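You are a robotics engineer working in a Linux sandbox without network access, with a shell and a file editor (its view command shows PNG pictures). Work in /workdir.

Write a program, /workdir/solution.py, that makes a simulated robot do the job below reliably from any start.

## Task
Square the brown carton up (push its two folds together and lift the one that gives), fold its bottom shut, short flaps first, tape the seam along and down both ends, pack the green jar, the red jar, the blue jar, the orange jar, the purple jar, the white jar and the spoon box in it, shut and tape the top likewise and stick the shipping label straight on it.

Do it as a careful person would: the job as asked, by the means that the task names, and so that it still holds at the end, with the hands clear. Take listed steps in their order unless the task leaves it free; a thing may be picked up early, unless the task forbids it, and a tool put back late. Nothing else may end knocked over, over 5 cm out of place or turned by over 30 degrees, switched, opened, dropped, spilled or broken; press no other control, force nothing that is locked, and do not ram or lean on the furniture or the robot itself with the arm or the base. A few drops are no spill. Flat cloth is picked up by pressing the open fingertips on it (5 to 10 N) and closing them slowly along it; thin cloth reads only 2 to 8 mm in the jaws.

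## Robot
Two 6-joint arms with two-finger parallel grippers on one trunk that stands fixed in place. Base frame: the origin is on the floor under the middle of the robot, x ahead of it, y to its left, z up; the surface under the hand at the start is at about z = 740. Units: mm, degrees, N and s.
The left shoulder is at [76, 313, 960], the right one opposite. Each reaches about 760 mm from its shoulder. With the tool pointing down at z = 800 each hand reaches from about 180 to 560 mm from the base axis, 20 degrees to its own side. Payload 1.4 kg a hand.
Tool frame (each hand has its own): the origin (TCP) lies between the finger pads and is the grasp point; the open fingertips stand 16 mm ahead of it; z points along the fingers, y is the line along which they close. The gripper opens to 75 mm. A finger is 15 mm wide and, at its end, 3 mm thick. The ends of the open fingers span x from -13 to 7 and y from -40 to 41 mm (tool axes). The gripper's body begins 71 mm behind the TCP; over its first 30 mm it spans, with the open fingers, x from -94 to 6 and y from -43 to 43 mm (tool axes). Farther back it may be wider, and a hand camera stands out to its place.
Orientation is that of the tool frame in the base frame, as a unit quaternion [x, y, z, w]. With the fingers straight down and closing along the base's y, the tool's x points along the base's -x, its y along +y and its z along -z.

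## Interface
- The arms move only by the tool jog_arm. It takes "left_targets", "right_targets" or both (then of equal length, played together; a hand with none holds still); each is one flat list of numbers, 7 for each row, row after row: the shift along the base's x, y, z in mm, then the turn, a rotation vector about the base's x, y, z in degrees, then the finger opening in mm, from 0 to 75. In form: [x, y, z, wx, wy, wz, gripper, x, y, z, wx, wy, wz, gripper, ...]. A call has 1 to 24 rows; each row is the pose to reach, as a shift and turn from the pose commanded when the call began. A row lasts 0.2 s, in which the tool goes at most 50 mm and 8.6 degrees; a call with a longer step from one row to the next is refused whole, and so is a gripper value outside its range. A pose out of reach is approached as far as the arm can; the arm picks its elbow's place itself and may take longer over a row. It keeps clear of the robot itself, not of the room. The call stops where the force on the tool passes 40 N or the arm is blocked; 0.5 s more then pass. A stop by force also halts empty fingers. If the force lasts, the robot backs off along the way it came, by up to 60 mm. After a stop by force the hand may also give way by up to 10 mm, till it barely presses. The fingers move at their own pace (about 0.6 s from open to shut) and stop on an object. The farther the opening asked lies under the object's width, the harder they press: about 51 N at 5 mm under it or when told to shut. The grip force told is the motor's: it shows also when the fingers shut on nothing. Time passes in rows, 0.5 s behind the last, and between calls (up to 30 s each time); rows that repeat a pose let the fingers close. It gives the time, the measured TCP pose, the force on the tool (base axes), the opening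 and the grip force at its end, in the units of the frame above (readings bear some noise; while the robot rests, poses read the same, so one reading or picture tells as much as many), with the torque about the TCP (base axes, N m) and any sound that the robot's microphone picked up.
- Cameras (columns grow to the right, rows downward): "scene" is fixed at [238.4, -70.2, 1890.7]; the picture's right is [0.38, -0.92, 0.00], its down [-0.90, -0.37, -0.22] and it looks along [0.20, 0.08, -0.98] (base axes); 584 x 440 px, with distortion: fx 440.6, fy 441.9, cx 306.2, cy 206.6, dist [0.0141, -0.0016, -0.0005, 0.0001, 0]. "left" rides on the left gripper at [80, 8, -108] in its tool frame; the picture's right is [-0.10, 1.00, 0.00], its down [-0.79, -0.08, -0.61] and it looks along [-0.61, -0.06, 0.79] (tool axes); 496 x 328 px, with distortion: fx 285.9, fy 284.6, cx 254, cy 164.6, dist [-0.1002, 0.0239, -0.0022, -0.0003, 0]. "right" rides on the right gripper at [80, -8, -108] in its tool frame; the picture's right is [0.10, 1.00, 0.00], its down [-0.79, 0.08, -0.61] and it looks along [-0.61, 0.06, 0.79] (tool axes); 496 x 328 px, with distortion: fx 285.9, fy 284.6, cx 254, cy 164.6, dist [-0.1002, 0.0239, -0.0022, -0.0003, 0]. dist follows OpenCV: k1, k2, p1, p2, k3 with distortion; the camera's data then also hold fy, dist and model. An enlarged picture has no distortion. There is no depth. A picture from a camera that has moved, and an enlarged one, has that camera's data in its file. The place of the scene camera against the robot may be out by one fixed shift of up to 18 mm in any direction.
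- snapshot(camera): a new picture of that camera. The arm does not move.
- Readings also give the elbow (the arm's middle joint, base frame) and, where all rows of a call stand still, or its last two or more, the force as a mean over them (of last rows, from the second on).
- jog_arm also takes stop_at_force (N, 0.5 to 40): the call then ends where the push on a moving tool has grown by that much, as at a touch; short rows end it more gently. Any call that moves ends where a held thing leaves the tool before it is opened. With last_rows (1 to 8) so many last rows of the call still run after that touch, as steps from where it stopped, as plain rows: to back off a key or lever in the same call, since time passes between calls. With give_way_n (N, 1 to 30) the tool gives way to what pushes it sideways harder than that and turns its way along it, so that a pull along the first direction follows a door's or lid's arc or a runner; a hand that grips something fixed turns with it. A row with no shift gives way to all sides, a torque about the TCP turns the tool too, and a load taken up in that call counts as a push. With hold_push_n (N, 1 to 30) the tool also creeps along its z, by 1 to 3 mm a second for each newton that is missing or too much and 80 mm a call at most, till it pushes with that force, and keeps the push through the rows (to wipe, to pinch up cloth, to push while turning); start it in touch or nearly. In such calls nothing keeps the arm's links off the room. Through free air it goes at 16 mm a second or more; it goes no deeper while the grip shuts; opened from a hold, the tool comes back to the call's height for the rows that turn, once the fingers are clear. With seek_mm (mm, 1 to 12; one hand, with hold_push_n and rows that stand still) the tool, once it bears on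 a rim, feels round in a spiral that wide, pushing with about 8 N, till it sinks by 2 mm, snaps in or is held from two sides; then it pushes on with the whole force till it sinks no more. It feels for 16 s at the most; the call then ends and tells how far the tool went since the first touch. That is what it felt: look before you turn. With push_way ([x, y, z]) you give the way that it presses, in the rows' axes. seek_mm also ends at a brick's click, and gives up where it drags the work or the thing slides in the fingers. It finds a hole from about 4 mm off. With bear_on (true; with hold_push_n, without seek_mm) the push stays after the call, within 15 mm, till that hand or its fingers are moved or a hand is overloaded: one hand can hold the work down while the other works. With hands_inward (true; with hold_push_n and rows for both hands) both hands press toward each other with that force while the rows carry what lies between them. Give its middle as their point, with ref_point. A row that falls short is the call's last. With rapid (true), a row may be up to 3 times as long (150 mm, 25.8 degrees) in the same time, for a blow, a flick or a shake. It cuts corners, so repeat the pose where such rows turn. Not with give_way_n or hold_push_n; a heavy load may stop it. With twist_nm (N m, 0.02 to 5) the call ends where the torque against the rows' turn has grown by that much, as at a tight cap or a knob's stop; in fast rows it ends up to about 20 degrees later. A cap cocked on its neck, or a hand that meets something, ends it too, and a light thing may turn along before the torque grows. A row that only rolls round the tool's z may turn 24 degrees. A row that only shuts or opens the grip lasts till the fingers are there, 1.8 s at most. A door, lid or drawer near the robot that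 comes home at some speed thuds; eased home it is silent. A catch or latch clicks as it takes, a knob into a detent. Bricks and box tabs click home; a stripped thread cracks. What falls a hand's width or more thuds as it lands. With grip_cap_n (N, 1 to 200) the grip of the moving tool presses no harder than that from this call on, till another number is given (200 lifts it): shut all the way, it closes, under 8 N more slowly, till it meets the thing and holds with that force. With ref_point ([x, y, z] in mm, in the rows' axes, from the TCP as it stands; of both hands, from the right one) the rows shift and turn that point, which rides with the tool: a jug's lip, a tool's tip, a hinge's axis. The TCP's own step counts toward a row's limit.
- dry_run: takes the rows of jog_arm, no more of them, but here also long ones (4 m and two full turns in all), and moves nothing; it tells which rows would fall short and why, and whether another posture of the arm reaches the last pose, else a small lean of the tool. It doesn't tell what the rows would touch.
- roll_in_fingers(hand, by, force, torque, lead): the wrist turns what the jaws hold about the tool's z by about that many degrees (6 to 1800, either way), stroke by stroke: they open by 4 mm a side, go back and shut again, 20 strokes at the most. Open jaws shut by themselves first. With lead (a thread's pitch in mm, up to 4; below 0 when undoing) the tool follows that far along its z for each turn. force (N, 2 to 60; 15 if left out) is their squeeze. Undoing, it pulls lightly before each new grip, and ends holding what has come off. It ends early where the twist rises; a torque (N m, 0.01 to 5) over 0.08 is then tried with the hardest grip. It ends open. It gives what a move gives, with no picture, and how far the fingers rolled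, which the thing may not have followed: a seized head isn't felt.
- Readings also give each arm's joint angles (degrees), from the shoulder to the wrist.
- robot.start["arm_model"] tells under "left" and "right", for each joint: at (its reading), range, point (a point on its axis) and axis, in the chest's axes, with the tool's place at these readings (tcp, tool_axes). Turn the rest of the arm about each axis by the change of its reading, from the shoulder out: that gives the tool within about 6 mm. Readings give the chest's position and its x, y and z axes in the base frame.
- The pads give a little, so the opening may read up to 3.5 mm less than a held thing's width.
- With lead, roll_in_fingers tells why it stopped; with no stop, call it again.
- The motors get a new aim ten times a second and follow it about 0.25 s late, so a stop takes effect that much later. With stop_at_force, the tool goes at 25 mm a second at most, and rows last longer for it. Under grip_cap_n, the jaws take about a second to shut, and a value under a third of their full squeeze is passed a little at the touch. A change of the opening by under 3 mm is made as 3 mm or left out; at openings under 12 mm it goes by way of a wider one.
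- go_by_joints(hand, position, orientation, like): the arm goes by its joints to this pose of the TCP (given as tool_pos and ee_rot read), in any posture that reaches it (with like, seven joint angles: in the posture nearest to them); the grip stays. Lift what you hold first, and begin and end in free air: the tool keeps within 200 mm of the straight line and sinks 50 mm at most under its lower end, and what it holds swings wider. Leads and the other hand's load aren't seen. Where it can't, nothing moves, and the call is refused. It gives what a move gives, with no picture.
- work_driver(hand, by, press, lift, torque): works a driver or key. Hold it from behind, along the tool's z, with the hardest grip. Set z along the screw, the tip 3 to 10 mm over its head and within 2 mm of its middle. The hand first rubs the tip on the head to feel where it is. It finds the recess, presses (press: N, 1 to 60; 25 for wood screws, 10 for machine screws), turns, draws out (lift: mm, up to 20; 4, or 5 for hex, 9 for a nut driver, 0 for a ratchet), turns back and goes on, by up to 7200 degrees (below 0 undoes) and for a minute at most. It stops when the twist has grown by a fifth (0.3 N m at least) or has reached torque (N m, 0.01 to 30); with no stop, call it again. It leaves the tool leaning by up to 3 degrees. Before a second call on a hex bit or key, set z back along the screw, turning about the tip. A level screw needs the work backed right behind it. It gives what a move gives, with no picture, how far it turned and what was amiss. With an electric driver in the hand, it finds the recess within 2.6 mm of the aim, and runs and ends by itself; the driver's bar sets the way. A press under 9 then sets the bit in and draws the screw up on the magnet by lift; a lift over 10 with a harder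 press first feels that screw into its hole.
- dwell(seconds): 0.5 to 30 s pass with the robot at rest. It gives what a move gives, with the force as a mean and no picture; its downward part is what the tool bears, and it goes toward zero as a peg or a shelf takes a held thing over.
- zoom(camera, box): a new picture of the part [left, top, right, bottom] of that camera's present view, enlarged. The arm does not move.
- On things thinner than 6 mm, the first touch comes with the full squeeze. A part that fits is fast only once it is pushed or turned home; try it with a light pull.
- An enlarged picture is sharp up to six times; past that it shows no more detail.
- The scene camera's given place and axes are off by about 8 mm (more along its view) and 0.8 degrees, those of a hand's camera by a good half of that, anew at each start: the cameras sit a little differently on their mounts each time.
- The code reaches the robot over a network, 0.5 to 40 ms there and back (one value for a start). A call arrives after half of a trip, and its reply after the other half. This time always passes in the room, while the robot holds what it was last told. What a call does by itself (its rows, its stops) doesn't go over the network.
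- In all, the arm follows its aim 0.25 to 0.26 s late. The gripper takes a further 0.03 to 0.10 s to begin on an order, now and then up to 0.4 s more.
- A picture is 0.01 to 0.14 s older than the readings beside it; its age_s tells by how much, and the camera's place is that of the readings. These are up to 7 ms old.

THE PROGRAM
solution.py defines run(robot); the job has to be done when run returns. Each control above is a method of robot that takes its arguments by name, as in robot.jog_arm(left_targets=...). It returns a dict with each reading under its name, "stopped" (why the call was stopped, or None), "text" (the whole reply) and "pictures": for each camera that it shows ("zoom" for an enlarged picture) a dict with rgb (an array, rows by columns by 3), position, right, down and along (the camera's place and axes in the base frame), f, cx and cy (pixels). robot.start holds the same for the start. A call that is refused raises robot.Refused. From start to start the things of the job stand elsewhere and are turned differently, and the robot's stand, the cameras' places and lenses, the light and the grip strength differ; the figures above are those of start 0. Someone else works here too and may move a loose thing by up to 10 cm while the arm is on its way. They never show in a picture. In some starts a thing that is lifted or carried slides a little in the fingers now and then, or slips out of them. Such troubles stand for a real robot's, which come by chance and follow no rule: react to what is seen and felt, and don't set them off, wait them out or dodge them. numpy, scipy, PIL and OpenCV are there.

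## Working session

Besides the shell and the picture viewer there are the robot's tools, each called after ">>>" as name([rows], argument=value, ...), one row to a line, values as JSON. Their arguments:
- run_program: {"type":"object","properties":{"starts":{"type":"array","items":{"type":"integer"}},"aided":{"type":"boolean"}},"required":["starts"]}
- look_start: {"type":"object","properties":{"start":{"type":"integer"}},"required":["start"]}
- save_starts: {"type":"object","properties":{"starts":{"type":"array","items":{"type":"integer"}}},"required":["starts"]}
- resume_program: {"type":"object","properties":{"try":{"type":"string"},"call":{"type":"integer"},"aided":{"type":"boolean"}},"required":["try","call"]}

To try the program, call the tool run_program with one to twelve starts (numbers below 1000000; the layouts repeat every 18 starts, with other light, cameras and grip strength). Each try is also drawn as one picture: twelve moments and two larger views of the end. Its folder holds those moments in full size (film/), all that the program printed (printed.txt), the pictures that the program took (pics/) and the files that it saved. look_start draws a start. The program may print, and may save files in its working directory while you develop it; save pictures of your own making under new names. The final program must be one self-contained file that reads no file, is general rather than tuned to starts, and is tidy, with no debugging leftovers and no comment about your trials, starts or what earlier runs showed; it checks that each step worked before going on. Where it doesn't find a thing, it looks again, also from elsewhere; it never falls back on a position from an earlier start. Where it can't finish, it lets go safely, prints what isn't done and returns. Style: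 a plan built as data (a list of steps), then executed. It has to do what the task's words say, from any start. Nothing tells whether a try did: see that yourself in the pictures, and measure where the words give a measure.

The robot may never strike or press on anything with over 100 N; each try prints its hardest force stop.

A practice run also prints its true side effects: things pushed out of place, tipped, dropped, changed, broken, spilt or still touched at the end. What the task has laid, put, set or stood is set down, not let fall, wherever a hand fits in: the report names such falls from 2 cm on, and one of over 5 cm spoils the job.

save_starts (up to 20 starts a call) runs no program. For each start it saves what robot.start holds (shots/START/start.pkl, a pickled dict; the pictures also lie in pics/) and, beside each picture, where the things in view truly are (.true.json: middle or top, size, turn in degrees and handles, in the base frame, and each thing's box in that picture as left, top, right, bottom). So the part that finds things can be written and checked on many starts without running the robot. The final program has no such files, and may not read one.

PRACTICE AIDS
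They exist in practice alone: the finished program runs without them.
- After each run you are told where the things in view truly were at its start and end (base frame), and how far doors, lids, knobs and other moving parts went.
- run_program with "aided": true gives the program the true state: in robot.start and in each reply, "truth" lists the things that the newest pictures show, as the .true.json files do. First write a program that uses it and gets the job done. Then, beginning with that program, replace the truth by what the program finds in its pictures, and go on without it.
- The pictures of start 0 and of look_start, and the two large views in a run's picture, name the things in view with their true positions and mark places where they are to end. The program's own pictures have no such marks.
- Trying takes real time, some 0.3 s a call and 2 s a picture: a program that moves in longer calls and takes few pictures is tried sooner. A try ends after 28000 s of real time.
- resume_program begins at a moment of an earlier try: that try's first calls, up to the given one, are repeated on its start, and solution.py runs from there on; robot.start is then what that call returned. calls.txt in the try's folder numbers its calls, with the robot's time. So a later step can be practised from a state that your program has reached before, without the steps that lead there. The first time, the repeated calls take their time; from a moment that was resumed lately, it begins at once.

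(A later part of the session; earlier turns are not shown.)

>>> run_program(starts=[1,4,6,12,14,15,16,17], aided=true)

```text
start 1: the program ran to its end; ended at 1912 s after 1072 calls; force stops 0; side effects: none; picture: runs/062_start1/film.png
truly, at the start (base frame, mm): brown carton middle [440.0, 66.0, 742.0], turned -81.0 degrees; green jar middle [291.0, 191.0, 768.0], turned -155.0 degrees; brown carton inside top [401.0, 60.0, 818.0], turned -81.0 degrees; red jar middle [297.0, 366.0, 768.0], turned -118.0 degrees; blue jar middle [317.0, 278.0, 768.0], turned -106.0 degrees; orange jar middle [408.0, 305.0, 768.0], turned 154.0 degrees; purple jar middle [590.0, 89.0, 768.0], turned 136.0 degrees; white jar middle [652.0, 331.0, 768.0], turned -111.0 degrees; spoon box middle [526.0, 259.0, 756.0], turned 46.0 degrees; shipping label middle [589.0, -420.0, 815.0], turned -101.0 degrees; brown carton back bottom flap middle [380.0, -95.0, 751.0], turned to 0.0 degrees (shut 90.0, open 0.0); brown carton front bottom flap middle [357.0, 54.0, 742.0], turned to 0.0 degrees (shut 90.0, open 0.0); brown carton left bottom flap middle [356.0, 89.0, 748.0], turned to 0.0 degrees (shut 90.0, open 0.0); brown carton back wall middle [463.0, -82.0, 751.0], turned to 178.0 degrees (shut 90.0, open 0.0); brown carton left wall middle [435.0, 101.0, 748.0], turned to 2.0 degrees (shut 90.0, open 0.0); brown carton back top flap middle [546.0, -70.0, 751.0], turned to 0.0 degrees (shut 90.0, open 0.0)
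truly, at the end (base frame, mm): brown carton middle [451.0, -7.0, 787.0], turned -46.0 degrees; shipping label middle [367.0, -80.0, 835.0], turned 44.0 degrees; red tape gun middle [472.0, -275.0, 769.0], turned 5.0 degrees; brown carton right top flap middle [446.0, -110.0, 829.0], turned to 89.9 degrees (shut 90.0, open 0.0); brown carton back top flap middle [364.0, -84.0, 833.0], turned to 90.2 degrees (shut 90.0, open 0.0); brown carton back wall middle [337.0, -110.0, 787.0], turned to 87.7 degrees (shut 90.0, open 0.0); brown carton right wall middle [472.0, -139.0, 787.0], turned to 92.3 degrees (shut 90.0, open 0.0); red baby shorts middle [484.0, 520.0, 768.0], its own corners (two of the hem, then the upper outer ends) [[466.0, 465.0, 745.0], [430.0, 536.0, 745.0], [488.0, 559.0, 745.0], [520.0, 565.0, 746.0]], the middle of its top edge [475.0, 598.0, 773.0], 33% lying open; laundry basket middle [488.0, 525.0, 772.0], turned -90.0 degrees; brown carton front top flap middle [423.0, -34.0, 833.0], turned to 90.1 degrees (shut 90.0, open 0.0); label feeder middle [615.0, -425.0, 777.0], turned -101.0 degrees; brown carton left top flap middle [341.0, -7.0, 829.0], turned to 89.9 degrees (shut 90.0, open 0.0); bearing bush middle [458.0, -610.0, 749.0], turned -90.0 degrees; brown carton left wall middle [315.0, 21.0, 787.0], turned to 92.3 degrees (shut 90.0, open 0.0); thrust washer middle [523.0, -610.0, 743.0], turned -90.0 degrees; brown carton front bottom flap middle [423.0, -34.0, 742.0], turned to 90.0 degrees (shut 90.0, open 0.0)
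truly, parts that move: brown carton back bottom flap turns from 90 (shut) to 0 (open) degrees: 0 at the start, -1.5 to 90.4 on the way, 90 at the end; brown carton front bottom flap turns from 90 (shut) to 0 (open) degrees: 0 at the start, -1.5 to 90.4 on the way, 90 at the end; brown carton left bottom flap turns from 90 (shut) to 0 (open) degrees: 0 at the start, -1.5 to 160.8 on the way, 89.7 at the end; brown carton back wall turns from 90 (shut) to 0 (open) degrees: 178 at the start, 45 to 178 on the way, 87.7 at the end; brown carton left wall turns from 90 (shut) to 0 (open) degrees: 2 at the start, 2 to 135 on the way, 92.3 at the end; brown carton back top flap turns from 90 (shut) to 0 (open) degrees: 0 at the start, -1.5 to 90.3 on the way, 90.2 at the end; brown carton left top flap turns from 90 (shut) to 0 (open) degrees: 0 at the start, -94.9 to 97.4 on the way, 89.9 at the end; brown carton front top flap turns from 90 (shut) to 0 (open) degrees: 0 at the start, -1.6 to 90.3 on the way, 90.1 at the end
done []

start 4: the program ran to its end; ended at 1346 s after 733 calls; force stops 0; side effects: none; picture: runs/062_start4/film.png
truly, at the start (base frame, mm): brown carton middle [415.0, 54.0, 742.0], turned -78.0 degrees; green jar middle [485.0, 230.0, 768.0], turned -31.0 degrees; brown carton inside top [377.0, 46.0, 818.0], turned -78.0 degrees; red jar middle [351.0, 425.0, 768.0], turned -67.0 degrees; blue jar middle [574.0, 292.0, 768.0], turned 163.0 degrees; orange jar middle [773.0, 245.0, 768.0], turned 43.0 degrees; purple jar middle [373.0, 234.0, 768.0], turned -100.0 degrees; white jar middle [450.0, 319.0, 768.0], turned 18.0 degrees; spoon box middle [664.0, 230.0, 756.0], turned -86.0 degrees; shipping label middle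 [673.0, -432.0, 815.0], turned -95.0 degrees; brown carton front bottom flap middle [334.0, 37.0, 742.0], turned to 0.0 degrees (shut 90.0, open 0.0); brown carton back bottom flap middle [365.0, -110.0, 751.0], turned to 0.0 degrees (shut 90.0, open 0.0); brown carton left bottom flap middle [330.0, 72.0, 748.0], turned to 0.0 degrees (shut 90.0, open 0.0); brown carton right bottom flap middle [376.0, -143.0, 744.0], turned to -0.0 degrees (shut 90.0, open 0.0); brown carton back wall middle [447.0, -92.0, 751.0], turned to 178.0 degrees (shut 90.0, open 0.0); brown carton left wall middle [408.0, 89.0, 748.0], turned to 2.0 degrees (shut 90.0, open 0.0)
truly, at the end (base frame, mm): brown carton middle [464.0, 24.0, 787.0], turned -67.0 degrees; green jar middle [339.0, 59.0, 775.0], turned -54.0 degrees; brown carton inside top [393.0, -6.0, 748.0], turned -67.0 degrees; red jar middle [351.0, 425.0, 768.0], turned -67.0 degrees; blue jar middle [574.0, 292.0, 768.0], turned 163.0 degrees; purple jar middle [335.0, 298.0, 768.0], turned 20.0 degrees; white jar middle [450.0, 319.0, 768.0], turned 18.0 degrees; spoon box middle [664.0, 230.0, 756.0], turned -86.0 degrees; shipping label middle [673.0, -432.0, 815.0], turned -95.0 degrees; brown carton left top flap middle [337.0, 123.0, 850.0], turned to -56.3 degrees (shut 90.0, open 0.0); red tape gun middle [447.0, -329.0, 769.0], turned 60.0 degrees; brown carton right top flap middle [451.0, -139.0, 852.0], turned to -52.7 degrees (shut 90.0, open 0.0); brown carton back top flap middle [324.0, -41.0, 871.0], turned to -0.9 degrees (shut 90.0, open 0.0); brown carton left wall middle [351.0, 95.0, 787.0], turned to 88.0 degrees (shut 90.0, open 0.0); brown carton right wall middle [438.0, -111.0, 787.0], turned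 to 88.0 degrees (shut 90.0, open 0.0); brown carton front top flap middle [463.0, 24.0, 871.0], turned to 1.4 degrees (shut 90.0, open 0.0)
truly, parts that move: brown carton front bottom flap turns from 90 (shut) to 0 (open) degrees: 0 at the start, -0.9 to 90.3 on the way, 90.2 at the end; brown carton back bottom flap turns from 90 (shut) to 0 (open) degrees: 0 at the start, -0.8 to 90.3 on the way, 90.1 at the end; brown carton left bottom flap turns from 90 (shut) to 0 (open) degrees: 0 at the start, -1 to 160.4 on the way, 89.9 at the end; brown carton right bottom flap turns from 90 (shut) to 0 (open) degrees: -0 at the start, -0.6 to 159.7 on the way, 89.9 at the end; brown carton back wall turns from 90 (shut) to 0 (open) degrees: 178 at the start, 45 to 178 on the way, 92 at the end; brown carton left wall turns from 90 (shut) to 0 (open) degrees: 2 at the start, 2 to 135 on the way, 88 at the end; brown carton left top flap turns from 90 (shut) to 0 (open) degrees: 0 at the start, -97.9 to 1 on the way, -56.3 at the end; brown carton front top flap turns from 90 (shut) to 0 (open) degrees: 0 at the start, -0.8 to 2.1 on the way, 1.4 at the end
FAILED 10 pack the red jar ['the flaps did not go as far as they should', 'there is no room for the carton', 'there is no room for the carton', 'there is no room for the carton', 'there is no room for the carton']

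start 6: the program ran to its end; ended at 673 s after 416 calls; force stops 0; side effects: none; picture: runs/062_start6/film.png
truly, at the start (base frame, mm): brown carton middle [373.0, 5.0, 742.0], turned -90.0 degrees; green jar middle [244.0, 161.0, 768.0], turned 162.0 degrees; brown carton inside top [333.0, 5.0, 818.0], turned -90.0 degrees; red jar middle [242.0, 236.0, 768.0], turned 97.0 degrees; blue jar middle [449.0, 180.0, 768.0], turned 134.0 degrees; orange jar middle [317.0, 239.0, 768.0], turned -89.0 degrees; purple jar middle [575.0, 93.0, 768.0], turned -171.0 degrees; white jar middle [446.0, 279.0, 768.0], turned -28.0 degrees; spoon box middle [600.0, 204.0, 756.0], turned 100.0 degrees; shipping label middle [483.0, -465.0, 815.0], turned -90.0 degrees; brown carton front bottom flap middle [289.0, 5.0, 742.0], turned to 0.0 degrees (shut 90.0, open 0.0); brown carton left bottom flap middle [293.0, 40.0, 748.0], turned to 0.0 degrees (shut 90.0, open 0.0); brown carton back bottom flap middle [289.0, -145.0, 751.0], turned to 0.0 degrees (shut 90.0, open 0.0); brown carton left wall middle [373.0, 40.0, 748.0], turned to 2.0 degrees (shut 90.0, open 0.0); brown carton back wall middle [373.0, -145.0, 751.0], turned to 178.0 degrees (shut 90.0, open 0.0); brown carton right bottom flap middle [293.0, -180.0, 744.0], turned to -0.0 degrees (shut 90.0, open 0.0)
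truly, at the end (base frame, mm): brown carton middle [491.0, -237.0, 784.0], turned 7.0 degrees; green jar middle [244.0, 161.0, 768.0], turned 162.0 degrees; brown carton inside top [516.0, -262.0, 864.0], turned 7.0 degrees; red jar middle [242.0, 236.0, 768.0], turned 97.0 degrees; blue jar middle [449.0, 180.0, 768.0], turned 134.0 degrees; orange jar middle [317.0, 239.0, 768.0], turned -89.0 degrees; purple jar middle [575.0, 93.0, 768.0], turned -171.0 degrees; white jar middle [446.0, 279.0, 768.0], turned -28.0 degrees; spoon box middle [600.0, 204.0, 756.0], turned 100.0 degrees; shipping label middle [483.0, -465.0, 815.0], turned -90.0 degrees; brown carton left bottom flap middle [438.0, -312.0, 889.0], turned to 0.6 degrees (shut 90.0, open 0.0); brown carton left wall middle [424.0, -235.0, 877.0], turned to 71.4 degrees (shut 90.0, open 0.0); brown carton left top flap middle [411.0, -157.0, 865.0], turned to -0.0 degrees (shut 90.0, open 0.0); brown carton back bottom flap middle [585.0, -286.0, 924.0], turned to -0.0 degrees (shut 90.0, open 0.0); red tape gun middle [407.0, -332.0, 769.0], turned 2.0 degrees; brown carton front bottom flap middle [506.0, -319.0, 797.0], turned to 0.9 degrees (shut 90.0, open 0.0)
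truly, parts that move: brown carton front bottom flap turns from 90 (shut) to 0 (open) degrees: 0 at the start, 0 to 0.9 on the way, 0.9 at the end; brown carton left bottom flap turns from 90 (shut) to 0 (open) degrees: 0 at the start, 0 to 0.7 on the way, 0.6 at the end; brown carton back bottom flap turns from 90 (shut) to 0 (open) degrees: 0 at the start, 0 to 0 on the way, -0 at the end; brown carton left wall turns from 90 (shut) to 0 (open) degrees: 2 at the start, 2 to 135 on the way, 71.4 at the end; brown carton back wall turns from 90 (shut) to 0 (open) degrees: 178 at the start, 45 to 178 on the way, 108.6 at the end; brown carton right bottom flap turns from 90 (shut) to 0 (open) degrees: -0 at the start, -4.4 to 0.2 on the way, -4.4 at the end; brown carton left top flap turns from 90 (shut) to 0 (open) degrees: 0 at the start, 0 to 0 on the way, -0 at the end; brown carton right wall turns from 90 (shut) to 0 (open) degrees: 2 at the start, 2 to 135 on the way, 79.4 at the end
FAILED 3 square the carton up ['the right camera cannot get there', 'the right camera cannot get there', 'the right camera cannot get there', 'the right camera cannot get there']

start 12: the program ran to its end; ended at 1098 s after 563 calls; force stops 0; side effects: none; picture: runs/062_start12/film.png
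truly, at the start (base frame, mm): brown carton middle [392.0, 55.0, 742.0], turned -91.0 degrees; green jar middle [242.0, 281.0, 768.0], turned -9.0 degrees; brown carton inside top [352.0, 56.0, 818.0], turned -91.0 degrees; red jar middle [318.0, 309.0, 768.0], turned 19.0 degrees; blue jar middle [263.0, 205.0, 768.0], turned 50.0 degrees; orange jar middle [417.0, 376.0, 768.0], turned 3.0 degrees; purple jar middle [585.0, 290.0, 768.0], turned 18.0 degrees; white jar middle [468.0, 223.0, 768.0], turned -79.0 degrees; spoon box middle [567.0, 22.0, 756.0], turned 92.0 degrees; shipping label middle [518.0, -425.0, 815.0], turned -92.0 degrees; brown carton back bottom flap middle [304.0, -92.0, 751.0], turned to 0.0 degrees (shut 90.0, open 0.0); brown carton front bottom flap middle [308.0, 57.0, 742.0], turned to 0.0 degrees (shut 90.0, open 0.0); brown carton back wall middle [388.0, -94.0, 751.0], turned to 178.0 degrees (shut 90.0, open 0.0); brown carton left bottom flap middle [313.0, 92.0, 748.0], turned to 0.0 degrees (shut 90.0, open 0.0); brown carton left wall middle [393.0, 90.0, 748.0], turned to 2.0 degrees (shut 90.0, open 0.0); brown carton back top flap middle [472.0, -97.0, 751.0], turned to 0.0 degrees (shut 90.0, open 0.0)
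truly, at the end (base frame, mm): brown carton middle [471.0, -28.0, 787.0], turned -73.0 degrees; green jar middle [242.0, 281.0, 768.0], turned -9.0 degrees; red jar middle [318.0, 309.0, 768.0], turned 19.0 degrees; blue jar middle [263.0, 205.0, 768.0], turned 50.0 degrees; orange jar middle [417.0, 376.0, 768.0], turned 3.0 degrees; purple jar middle [585.0, 290.0, 768.0], turned 18.0 degrees; white jar middle [469.0, 224.0, 768.0], turned -80.0 degrees; spoon box middle [567.0, 22.0, 756.0], turned 92.0 degrees; shipping label middle [518.0, -425.0, 815.0], turned -92.0 degrees; brown carton right top flap middle [432.0, -161.0, 867.0], turned to -1.6 degrees (shut 90.0, open 0.0); red tape gun middle [376.0, -325.0, 769.0], turned 47.0 degrees; brown carton back top flap middle [327.0, -79.0, 871.0], turned to 1.2 degrees (shut 90.0, open 0.0); brown carton right wall middle [431.0, -160.0, 787.0], turned to 87.5 degrees (shut 90.0, open 0.0); red baby shorts middle [434.0, 520.0, 768.0], its own corners (two of the hem, then the upper outer ends) [[416.0, 465.0, 745.0], [380.0, 536.0, 745.0], [438.0, 559.0, 745.0], [470.0, 564.0, 746.0]], the middle of its top edge [425.0, 597.0, 773.0], 33% lying open; label feeder middle [544.0, -426.0, 777.0], turned -92.0 degrees; laundry basket middle [438.0, 525.0, 772.0], turned -90.0 degrees
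truly, parts that move: brown carton back bottom flap turns from 90 (shut) to 0 (open) degrees: 0 at the start, -1.5 to 90.4 on the way, 90.2 at the end; brown carton front bottom flap turns from 90 (shut) to 0 (open) degrees: 0 at the start, -1.5 to 90.4 on the way, 90.3 at the end; brown carton back wall turns from 90 (shut) to 0 (open) degrees: 178 at the start, 45 to 178 on the way, 92.5 at the end; brown carton left bottom flap turns from 90 (shut) to 0 (open) degrees: 0 at the start, -0.7 to 162.5 on the way, 89.9 at the end; brown carton left wall turns from 90 (shut) to 0 (open) degrees: 2 at the start, 2 to 135 on the way, 87.5 at the end; brown carton back top flap turns from 90 (shut) to 0 (open) degrees: 0 at the start, 0 to 1.3 on the way, 1.2 at the end; brown carton left top flap turns from 90 (shut) to 0 (open) degrees: 0 at the start, 0 to 33.1 on the way, 15.8 at the end; brown carton front top flap turns from 90 (shut) to 0 (open) degrees: 0 at the start, -0.5 to 0 on the way, 0 at the end
FAILED 8 spread the short top flaps ['the flaps did not go as far as they should', 'there is no room for the carton', 'there is no room for the carton', 'there is no room for the carton']

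start 14: the program ran to its end; ended at 1080 s after 603 calls; force stops 1, the hardest at 40 N; side effects: carton back is still touched; carton back top is still touched; picture: runs/062_start14/film.png
truly, at the start (base frame, mm): brown carton middle [518.0, 53.0, 742.0], turned -90.0 degrees; green jar middle [374.0, 224.0, 768.0], turned -52.0 degrees; brown carton inside top [479.0, 53.0, 818.0], turned -90.0 degrees; red jar middle [458.0, 225.0, 768.0], turned 3.0 degrees; blue jar middle [702.0, 64.0, 768.0], turned 65.0 degrees; orange jar middle [780.0, 287.0, 768.0], turned -125.0 degrees; purple jar middle [577.0, 264.0, 768.0], turned -51.0 degrees; white jar middle [679.0, 214.0, 768.0], turned -2.0 degrees; spoon box middle [703.0, 315.0, 756.0], turned 92.0 degrees; shipping label middle [549.0, -434.0, 815.0], turned -85.0 degrees; brown carton left bottom flap middle [439.0, 89.0, 748.0], turned to 0.0 degrees (shut 90.0, open 0.0); brown carton back bottom flap middle [434.0, -96.0, 751.0], turned to 0.0 degrees (shut 90.0, open 0.0); brown carton front bottom flap middle [435.0, 54.0, 742.0], turned to 0.0 degrees (shut 90.0, open 0.0); brown carton left wall middle [519.0, 88.0, 748.0], turned to 2.0 degrees (shut 90.0, open 0.0); brown carton right bottom flap middle [438.0, -132.0, 744.0], turned to -0.0 degrees (shut 90.0, open 0.0); brown carton back wall middle [518.0, -97.0, 751.0], turned to 178.0 degrees (shut 90.0, open 0.0)
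truly, at the end (base frame, mm): brown carton middle [358.0, -42.0, 742.0], turned -82.0 degrees; green jar middle [374.0, 224.0, 768.0], turned -52.0 degrees; brown carton inside top [318.0, -48.0, 818.0], turned -82.0 degrees; red jar middle [458.0, 225.0, 768.0], turned 3.0 degrees; blue jar middle [702.0, 64.0, 768.0], turned 65.0 degrees; orange jar middle [780.0, 287.0, 768.0], turned -125.0 degrees; purple jar middle [577.0, 264.0, 768.0], turned -51.0 degrees; white jar middle [679.0, 214.0, 768.0], turned -2.0 degrees; spoon box middle [703.0, 315.0, 756.0], turned 92.0 degrees; shipping label middle [549.0, -434.0, 815.0], turned -85.0 degrees; brown carton back wall middle [357.0, -39.0, 895.0], turned to 89.0 degrees (shut 90.0, open 0.0); brown carton back top flap middle [440.0, -27.0, 895.0], turned to 1.2 degrees (shut 90.0, open 0.0); brown carton left top flap middle [421.0, 81.0, 819.0], turned to 0.2 degrees (shut 90.0, open 0.0); brown carton left wall middle [341.0, 70.0, 819.0], turned to 91.0 degrees (shut 90.0, open 0.0); brown carton right wall middle [373.0, -151.0, 819.0], turned to 91.0 degrees (shut 90.0, open 0.0); brown carton right top flap middle [453.0, -140.0, 819.0], turned to -0.1 degrees (shut 90.0, open 0.0)
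truly, parts that move: brown carton left bottom flap turns from 90 (shut) to 0 (open) degrees: 0 at the start, 0 to 158.3 on the way, 89.9 at the end; brown carton back bottom flap turns from 90 (shut) to 0 (open) degrees: 0 at the start, 0 to 90.3 on the way, 90 at the end; brown carton front bottom flap turns from 90 (shut) to 0 (open) degrees: 0 at the start, 0 to 90.3 on the way, 90.2 at the end; brown carton left wall turns from 90 (shut) to 0 (open) degrees: 2 at the start, 2 to 135 on the way, 91 at the end; brown carton right bottom flap turns from 90 (shut) to 0 (open) degrees: -0 at the start, -0 to 161.2 on the way, 89.9 at the end; brown carton back wall turns from 90 (shut) to 0 (open) degrees: 178 at the start, 45 to 178 on the way, 89 at the end; brown carton left top flap turns from 90 (shut) to 0 (open) degrees: 0 at the start, 0 to 0.7 on the way, 0.2 at the end; brown carton right wall turns from 90 (shut) to 0 (open) degrees: 2 at the start, 2 to 135 on the way, 91 at the end
FAILED 8 spread the short top flaps ['the carton did not tip over', 'the carton has been moved', 'the carton has been moved', 'the carton has been moved', 'stopped in row 13 (right hand): the force on the tool passed']

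start 15: the program ran to its end; ended at 1343 s after 763 calls; force stops 1, the hardest at 46 N; side effects: parcel green broken; picture: runs/062_start15/film.png
truly, at the start (base frame, mm): brown carton middle [424.0, -54.0, 742.0], turned -71.0 degrees; green jar middle [711.0, 192.0, 768.0], turned -175.0 degrees; brown carton inside top [386.0, -67.0, 818.0], turned -71.0 degrees; red jar middle [358.0, 265.0, 768.0], turned 6.0 degrees; blue jar middle [364.0, 118.0, 768.0], turned -105.0 degrees; orange jar middle [450.0, 205.0, 768.0], turned 178.0 degrees; purple jar middle [530.0, 228.0, 768.0], turned -121.0 degrees; white jar middle [541.0, 129.0, 768.0], turned 56.0 degrees; spoon box middle [637.0, 143.0, 756.0], turned 74.0 degrees; shipping label middle [590.0, -523.0, 815.0], turned -85.0 degrees; brown carton left bottom flap middle [337.0, -47.0, 748.0], turned to 0.0 degrees (shut 90.0, open 0.0); brown carton front bottom flap middle [344.0, -81.0, 742.0], turned to 0.0 degrees (shut 90.0, open 0.0); brown carton left wall middle [412.0, -20.0, 748.0], turned to 2.0 degrees (shut 90.0, open 0.0); brown carton back bottom flap middle [394.0, -223.0, 751.0], turned to 0.0 degrees (shut 90.0, open 0.0); brown carton back wall middle [473.0, -195.0, 751.0], turned to 178.0 degrees (shut 90.0, open 0.0); brown carton left top flap middle [487.0, 6.0, 748.0], turned to 0.0 degrees (shut 90.0, open 0.0)
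truly, at the end (base frame, mm): brown carton middle [429.0, -119.0, 787.0], turned -99.0 degrees; brown carton inside top [353.0, -107.0, 748.0], turned -99.0 degrees; red jar middle [358.0, 265.0, 768.0], turned 6.0 degrees; blue jar middle [364.0, 118.0, 768.0], turned -105.0 degrees; orange jar middle [450.0, 205.0, 768.0], turned 178.0 degrees; white jar middle [541.0, 129.0, 768.0], turned 56.0 degrees; spoon box middle [637.0, 143.0, 756.0], turned 74.0 degrees; shipping label middle [590.0, -523.0, 815.0], turned -85.0 degrees; brown carton right top flap middle [331.0, -244.0, 854.0], turned to -49.7 degrees (shut 90.0, open 0.0); brown carton right wall middle [336.0, -216.0, 787.0], turned to 91.5 degrees (shut 90.0, open 0.0); brown carton front top flap middle [429.0, -119.0, 871.0], turned to -0.4 degrees (shut 90.0, open 0.0); red tape gun middle [450.0, -442.0, 769.0], turned 60.0 degrees; brown carton back top flap middle [278.0, -92.0, 871.0], turned to 1.3 degrees (shut 90.0, open 0.0); red baby shorts middle [534.0, 420.0, 768.0], its own corners (two of the hem, then the upper outer ends) [[516.0, 365.0, 745.0], [480.0, 436.0, 745.0], [538.0, 459.0, 745.0], [570.0, 465.0, 746.0]], the middle of its top edge [525.0, 498.0, 773.0], 33% lying open; brown carton right bottom flap middle [343.0, -178.0, 746.0], turned to 89.9 degrees (shut 90.0, open 0.0); laundry basket middle [538.0, 425.0, 772.0], turned -90.0 degrees
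truly, parts that move: brown carton left bottom flap turns from 90 (shut) to 0 (open) degrees: 0 at the start, -1 to 161.4 on the way, 89.9 at the end; brown carton front bottom flap turns from 90 (shut) to 0 (open) degrees: 0 at the start, 0 to 90.3 on the way, 90.3 at the end; brown carton left wall turns from 90 (shut) to 0 (open) degrees: 2 at the start, 2 to 135 on the way, 91.5 at the end; brown carton back bottom flap turns from 90 (shut) to 0 (open) degrees: 0 at the start, 0 to 90.4 on the way, 90.3 at the end; brown carton back wall turns from 90 (shut) to 0 (open) degrees: 178 at the start, 45 to 178 on the way, 88.5 at the end; brown carton left top flap turns from 90 (shut) to 0 (open) degrees: 0 at the start, -94.4 to 29.4 on the way, -50.1 at the end; brown carton front top flap turns from 90 (shut) to 0 (open) degrees: 0 at the start, -0.4 to 0.1 on the way, -0.4 at the end; brown carton back top flap turns from 90 (shut) to 0 (open) degrees: 0 at the start, 0 to 1.3 on the way, 1.3 at the end
FAILED 9 pack the green jar ['the sleeve did not open', 'stopped in row 9 (left hand): the force on the tool passed i', 'the green jar is not to be seen', 'the green jar is not to be seen', 'the green jar is not to be seen', 'the green jar is not to be seen']

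start 16: the program ran to its end; ended at 805 s after 478 calls; force stops 0; side effects: none; picture: runs/062_start16/film.png
truly, at the start (base frame, mm): brown carton middle [501.0, 17.0, 742.0], turned -93.0 degrees; green jar middle [388.0, 210.0, 768.0], turned 134.0 degrees; brown carton inside top [461.0, 19.0, 818.0], turned -93.0 degrees; red jar middle [516.0, 181.0, 768.0], turned -175.0 degrees; blue jar middle [724.0, 23.0, 768.0], turned 27.0 degrees; orange jar middle [689.0, 119.0, 768.0], turned -80.0 degrees; purple jar middle [772.0, 159.0, 768.0], turned 164.0 degrees; white jar middle [506.0, 267.0, 768.0], turned 1.0 degrees; spoon box middle [660.0, 228.0, 756.0], turned 128.0 degrees; shipping label middle [543.0, -477.0, 815.0], turned -85.0 degrees; brown carton back bottom flap middle [410.0, -129.0, 751.0], turned to 0.0 degrees (shut 90.0, open 0.0); brown carton right bottom flap middle [413.0, -164.0, 744.0], turned to -0.0 degrees (shut 90.0, open 0.0); brown carton front bottom flap middle [417.0, 21.0, 742.0], turned to 0.0 degrees (shut 90.0, open 0.0); brown carton back wall middle [494.0, -133.0, 751.0], turned to 178.0 degrees (shut 90.0, open 0.0); brown carton right wall middle [492.0, -168.0, 744.0], turned to 2.0 degrees (shut 90.0, open 0.0); brown carton left bottom flap middle [423.0, 56.0, 748.0], turned to 0.0 degrees (shut 90.0, open 0.0)
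truly, at the end (base frame, mm): brown carton middle [417.0, -124.0, 861.0], turned -36.0 degrees; green jar middle [388.0, 210.0, 768.0], turned 134.0 degrees; brown carton inside top [461.0, -62.0, 901.0], turned -36.0 degrees; red jar middle [516.0, 181.0, 768.0], turned -175.0 degrees; blue jar middle [724.0, 23.0, 768.0], turned 27.0 degrees; orange jar middle [689.0, 119.0, 768.0], turned -80.0 degrees; purple jar middle [772.0, 159.0, 768.0], turned 164.0 degrees; white jar middle [506.0, 267.0, 768.0], turned 1.0 degrees; spoon box middle [660.0, 228.0, 756.0], turned 128.0 degrees; shipping label middle [543.0, -477.0, 815.0], turned -85.0 degrees; red tape gun middle [417.0, -342.0, 769.0], turned 69.0 degrees; brown carton front bottom flap middle [439.0, -93.0, 907.0], turned to 90.3 degrees (shut 90.0, open 0.0); brown carton right bottom flap middle [522.0, -105.0, 903.0], turned to 90.3 degrees (shut 90.0, open 0.0); brown carton front top flap middle [417.0, -124.0, 778.0], turned to -0.1 degrees (shut 90.0, open 0.0); brown carton right wall middle [553.0, -127.0, 861.0], turned to 89.2 degrees (shut 90.0, open 0.0); brown carton left bottom flap middle [402.0, -20.0, 903.0], turned to 90.2 degrees (shut 90.0, open 0.0)
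truly, parts that move: brown carton back bottom flap turns from 90 (shut) to 0 (open) degrees: 0 at the start, 0 to 90.3 on the way, 90.3 at the end; brown carton right bottom flap turns from 90 (shut) to 0 (open) degrees: -0 at the start, -0 to 159.1 on the way, 90.3 at the end; brown carton front bottom flap turns from 90 (shut) to 0 (open) degrees: 0 at the start, 0 to 90.3 on the way, 90.3 at the end; brown carton back wall turns from 90 (shut) to 0 (open) degrees: 178 at the start, 45 to 178 on the way, 90.8 at the end; brown carton right wall turns from 90 (shut) to 0 (open) degrees: 2 at the start, 2 to 135 on the way, 89.2 at the end; brown carton left bottom flap turns from 90 (shut) to 0 (open) degrees: 0 at the start, 0 to 157.1 on the way, 90.2 at the end; brown carton left wall turns from 90 (shut) to 0 (open) degrees: 2 at the start, 2 to 135 on the way, 89.2 at the end; brown carton right top flap turns from 90 (shut) to 0 (open) degrees: -0 at the start, -0.4 to 0.3 on the way, -0.4 at the end
FAILED 7 turn it right side up ['there is no room for the carton', 'there is no room for the carton', 'there is no room for the carton', 'there is no room for the carton']

start 17: the program ran to its end; ended at 1908 s after 1057 calls; force stops 0; side effects: carton back is still touched; picture: runs/062_start17/film.png
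truly, at the start (base frame, mm): brown carton middle [309.0, 81.0, 742.0], turned -92.0 degrees; green jar middle [281.0, 329.0, 768.0], turned -97.0 degrees; brown carton inside top [269.0, 83.0, 818.0], turned -92.0 degrees; red jar middle [360.0, 329.0, 768.0], turned -92.0 degrees; blue jar middle [556.0, 74.0, 768.0], turned 177.0 degrees; orange jar middle [232.0, 435.0, 768.0], turned -162.0 degrees; purple jar middle [594.0, 240.0, 768.0], turned 88.0 degrees; white jar middle [273.0, 245.0, 768.0], turned 140.0 degrees; spoon box middle [467.0, 262.0, 756.0], turned 166.0 degrees; shipping label middle [441.0, -425.0, 815.0], turned -87.0 degrees; brown carton back wall middle [302.0, -68.0, 751.0], turned to 178.0 degrees (shut 90.0, open 0.0); brown carton back bottom flap middle [219.0, -65.0, 751.0], turned to 0.0 degrees (shut 90.0, open 0.0); brown carton right wall middle [301.0, -104.0, 744.0], turned to 2.0 degrees (shut 90.0, open 0.0); brown carton right bottom flap middle [221.0, -100.0, 744.0], turned to -0.0 degrees (shut 90.0, open 0.0); brown carton front bottom flap middle [225.0, 85.0, 742.0], turned to 0.0 degrees (shut 90.0, open 0.0); brown carton back top flap middle [386.0, -72.0, 751.0], turned to 0.0 degrees (shut 90.0, open 0.0)
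truly, at the end (base frame, mm): brown carton middle [346.0, 144.0, 787.0], turned -44.0 degrees; purple jar middle [283.0, 59.0, 771.0], turned 55.0 degrees; spoon box middle [343.0, 41.0, 763.0], turned -133.0 degrees; shipping label middle [441.0, -425.0, 815.0], turned -87.0 degrees; red tape gun middle [316.0, -307.0, 769.0], turned 71.0 degrees; label feeder middle [466.0, -423.0, 777.0], turned -87.0 degrees; brown carton front top flap middle [320.0, 116.0, 834.0], turned to 88.5 degrees (shut 90.0, open 0.0); brown carton left top flap middle [240.0, 139.0, 829.0], turned to 89.6 degrees (shut 90.0, open 0.0); red baby shorts middle [434.0, 520.0, 768.0], its own corners (two of the hem, then the upper outer ends) [[416.0, 465.0, 745.0], [380.0, 536.0, 745.0], [438.0, 559.0, 745.0], [470.0, 564.0, 746.0]], the middle of its top edge [425.0, 597.0, 773.0], 33% lying open; brown carton left wall middle [213.0, 166.0, 787.0], turned to 89.6 degrees (shut 90.0, open 0.0); laundry basket middle [438.0, 525.0, 772.0], turned -90.0 degrees; brown carton back top flap middle [267.0, 60.0, 834.0], turned to 88.7 degrees (shut 90.0, open 0.0); brown carton right top flap middle [371.0, 13.0, 867.0], turned to 5.5 degrees (shut 90.0, open 0.0); bearing bush middle [408.0, -610.0, 749.0], turned -90.0 degrees; thrust washer middle [473.0, -610.0, 743.0], turned -90.0 degrees; brown carton back wall middle [240.0, 33.0, 787.0], turned to 90.4 degrees (shut 90.0, open 0.0)
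truly, parts that move: brown carton back wall turns from 90 (shut) to 0 (open) degrees: 178 at the start, 45 to 178 on the way, 90.4 at the end; brown carton back bottom flap turns from 90 (shut) to 0 (open) degrees: 0 at the start, 0 to 90.4 on the way, 90 at the end; brown carton right wall turns from 90 (shut) to 0 (open) degrees: 2 at the start, 2 to 135 on the way, 89.6 at the end; brown carton right bottom flap turns from 90 (shut) to 0 (open) degrees: -0 at the start, -0 to 160.7 on the way, 89.7 at the end; brown carton front bottom flap turns from 90 (shut) to 0 (open) degrees: 0 at the start, 0 to 90.4 on the way, 90 at the end; brown carton back top flap turns from 90 (shut) to 0 (open) degrees: 0 at the start, -1.5 to 90.4 on the way, 88.7 at the end; brown carton left wall turns from 90 (shut) to 0 (open) degrees: 2 at the start, 2 to 135 on the way, 89.6 at the end; brown carton left top flap turns from 90 (shut) to 0 (open) degrees: 0 at the start, -78.8 to 100.6 on the way, 89.6 at the end
FAILED 18 tape the top ['the white jar is no longer where it was', 'the white jar is no longer where it was', 'the left hand slid off the lid', 'there is no room for the carton', 'there is no room for the carton', 'there is no room for the carton']
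```

```bash
cd /workdir; ls; wc -l src/*.py
```

```text
__pycache__
dev
pics
runs
shots
solution.py
src
start0
   189 src/a_geometry.py
   132 src/b_arm.py
   382 src/c_motion.py
    64 src/d_carton.py
   175 src/e_sight.py
   130 src/f_calibrate.py
   252 src/g_find.py
   173 src/h_survey.py
    51 src/l_handle.py
   349 src/m_fold.py
   196 src/n_tape.py
   178 src/o_pack.py
   112 src/p_label.py
   204 src/q_steps.py
    62 src/r_plan.py
  2649 total
```

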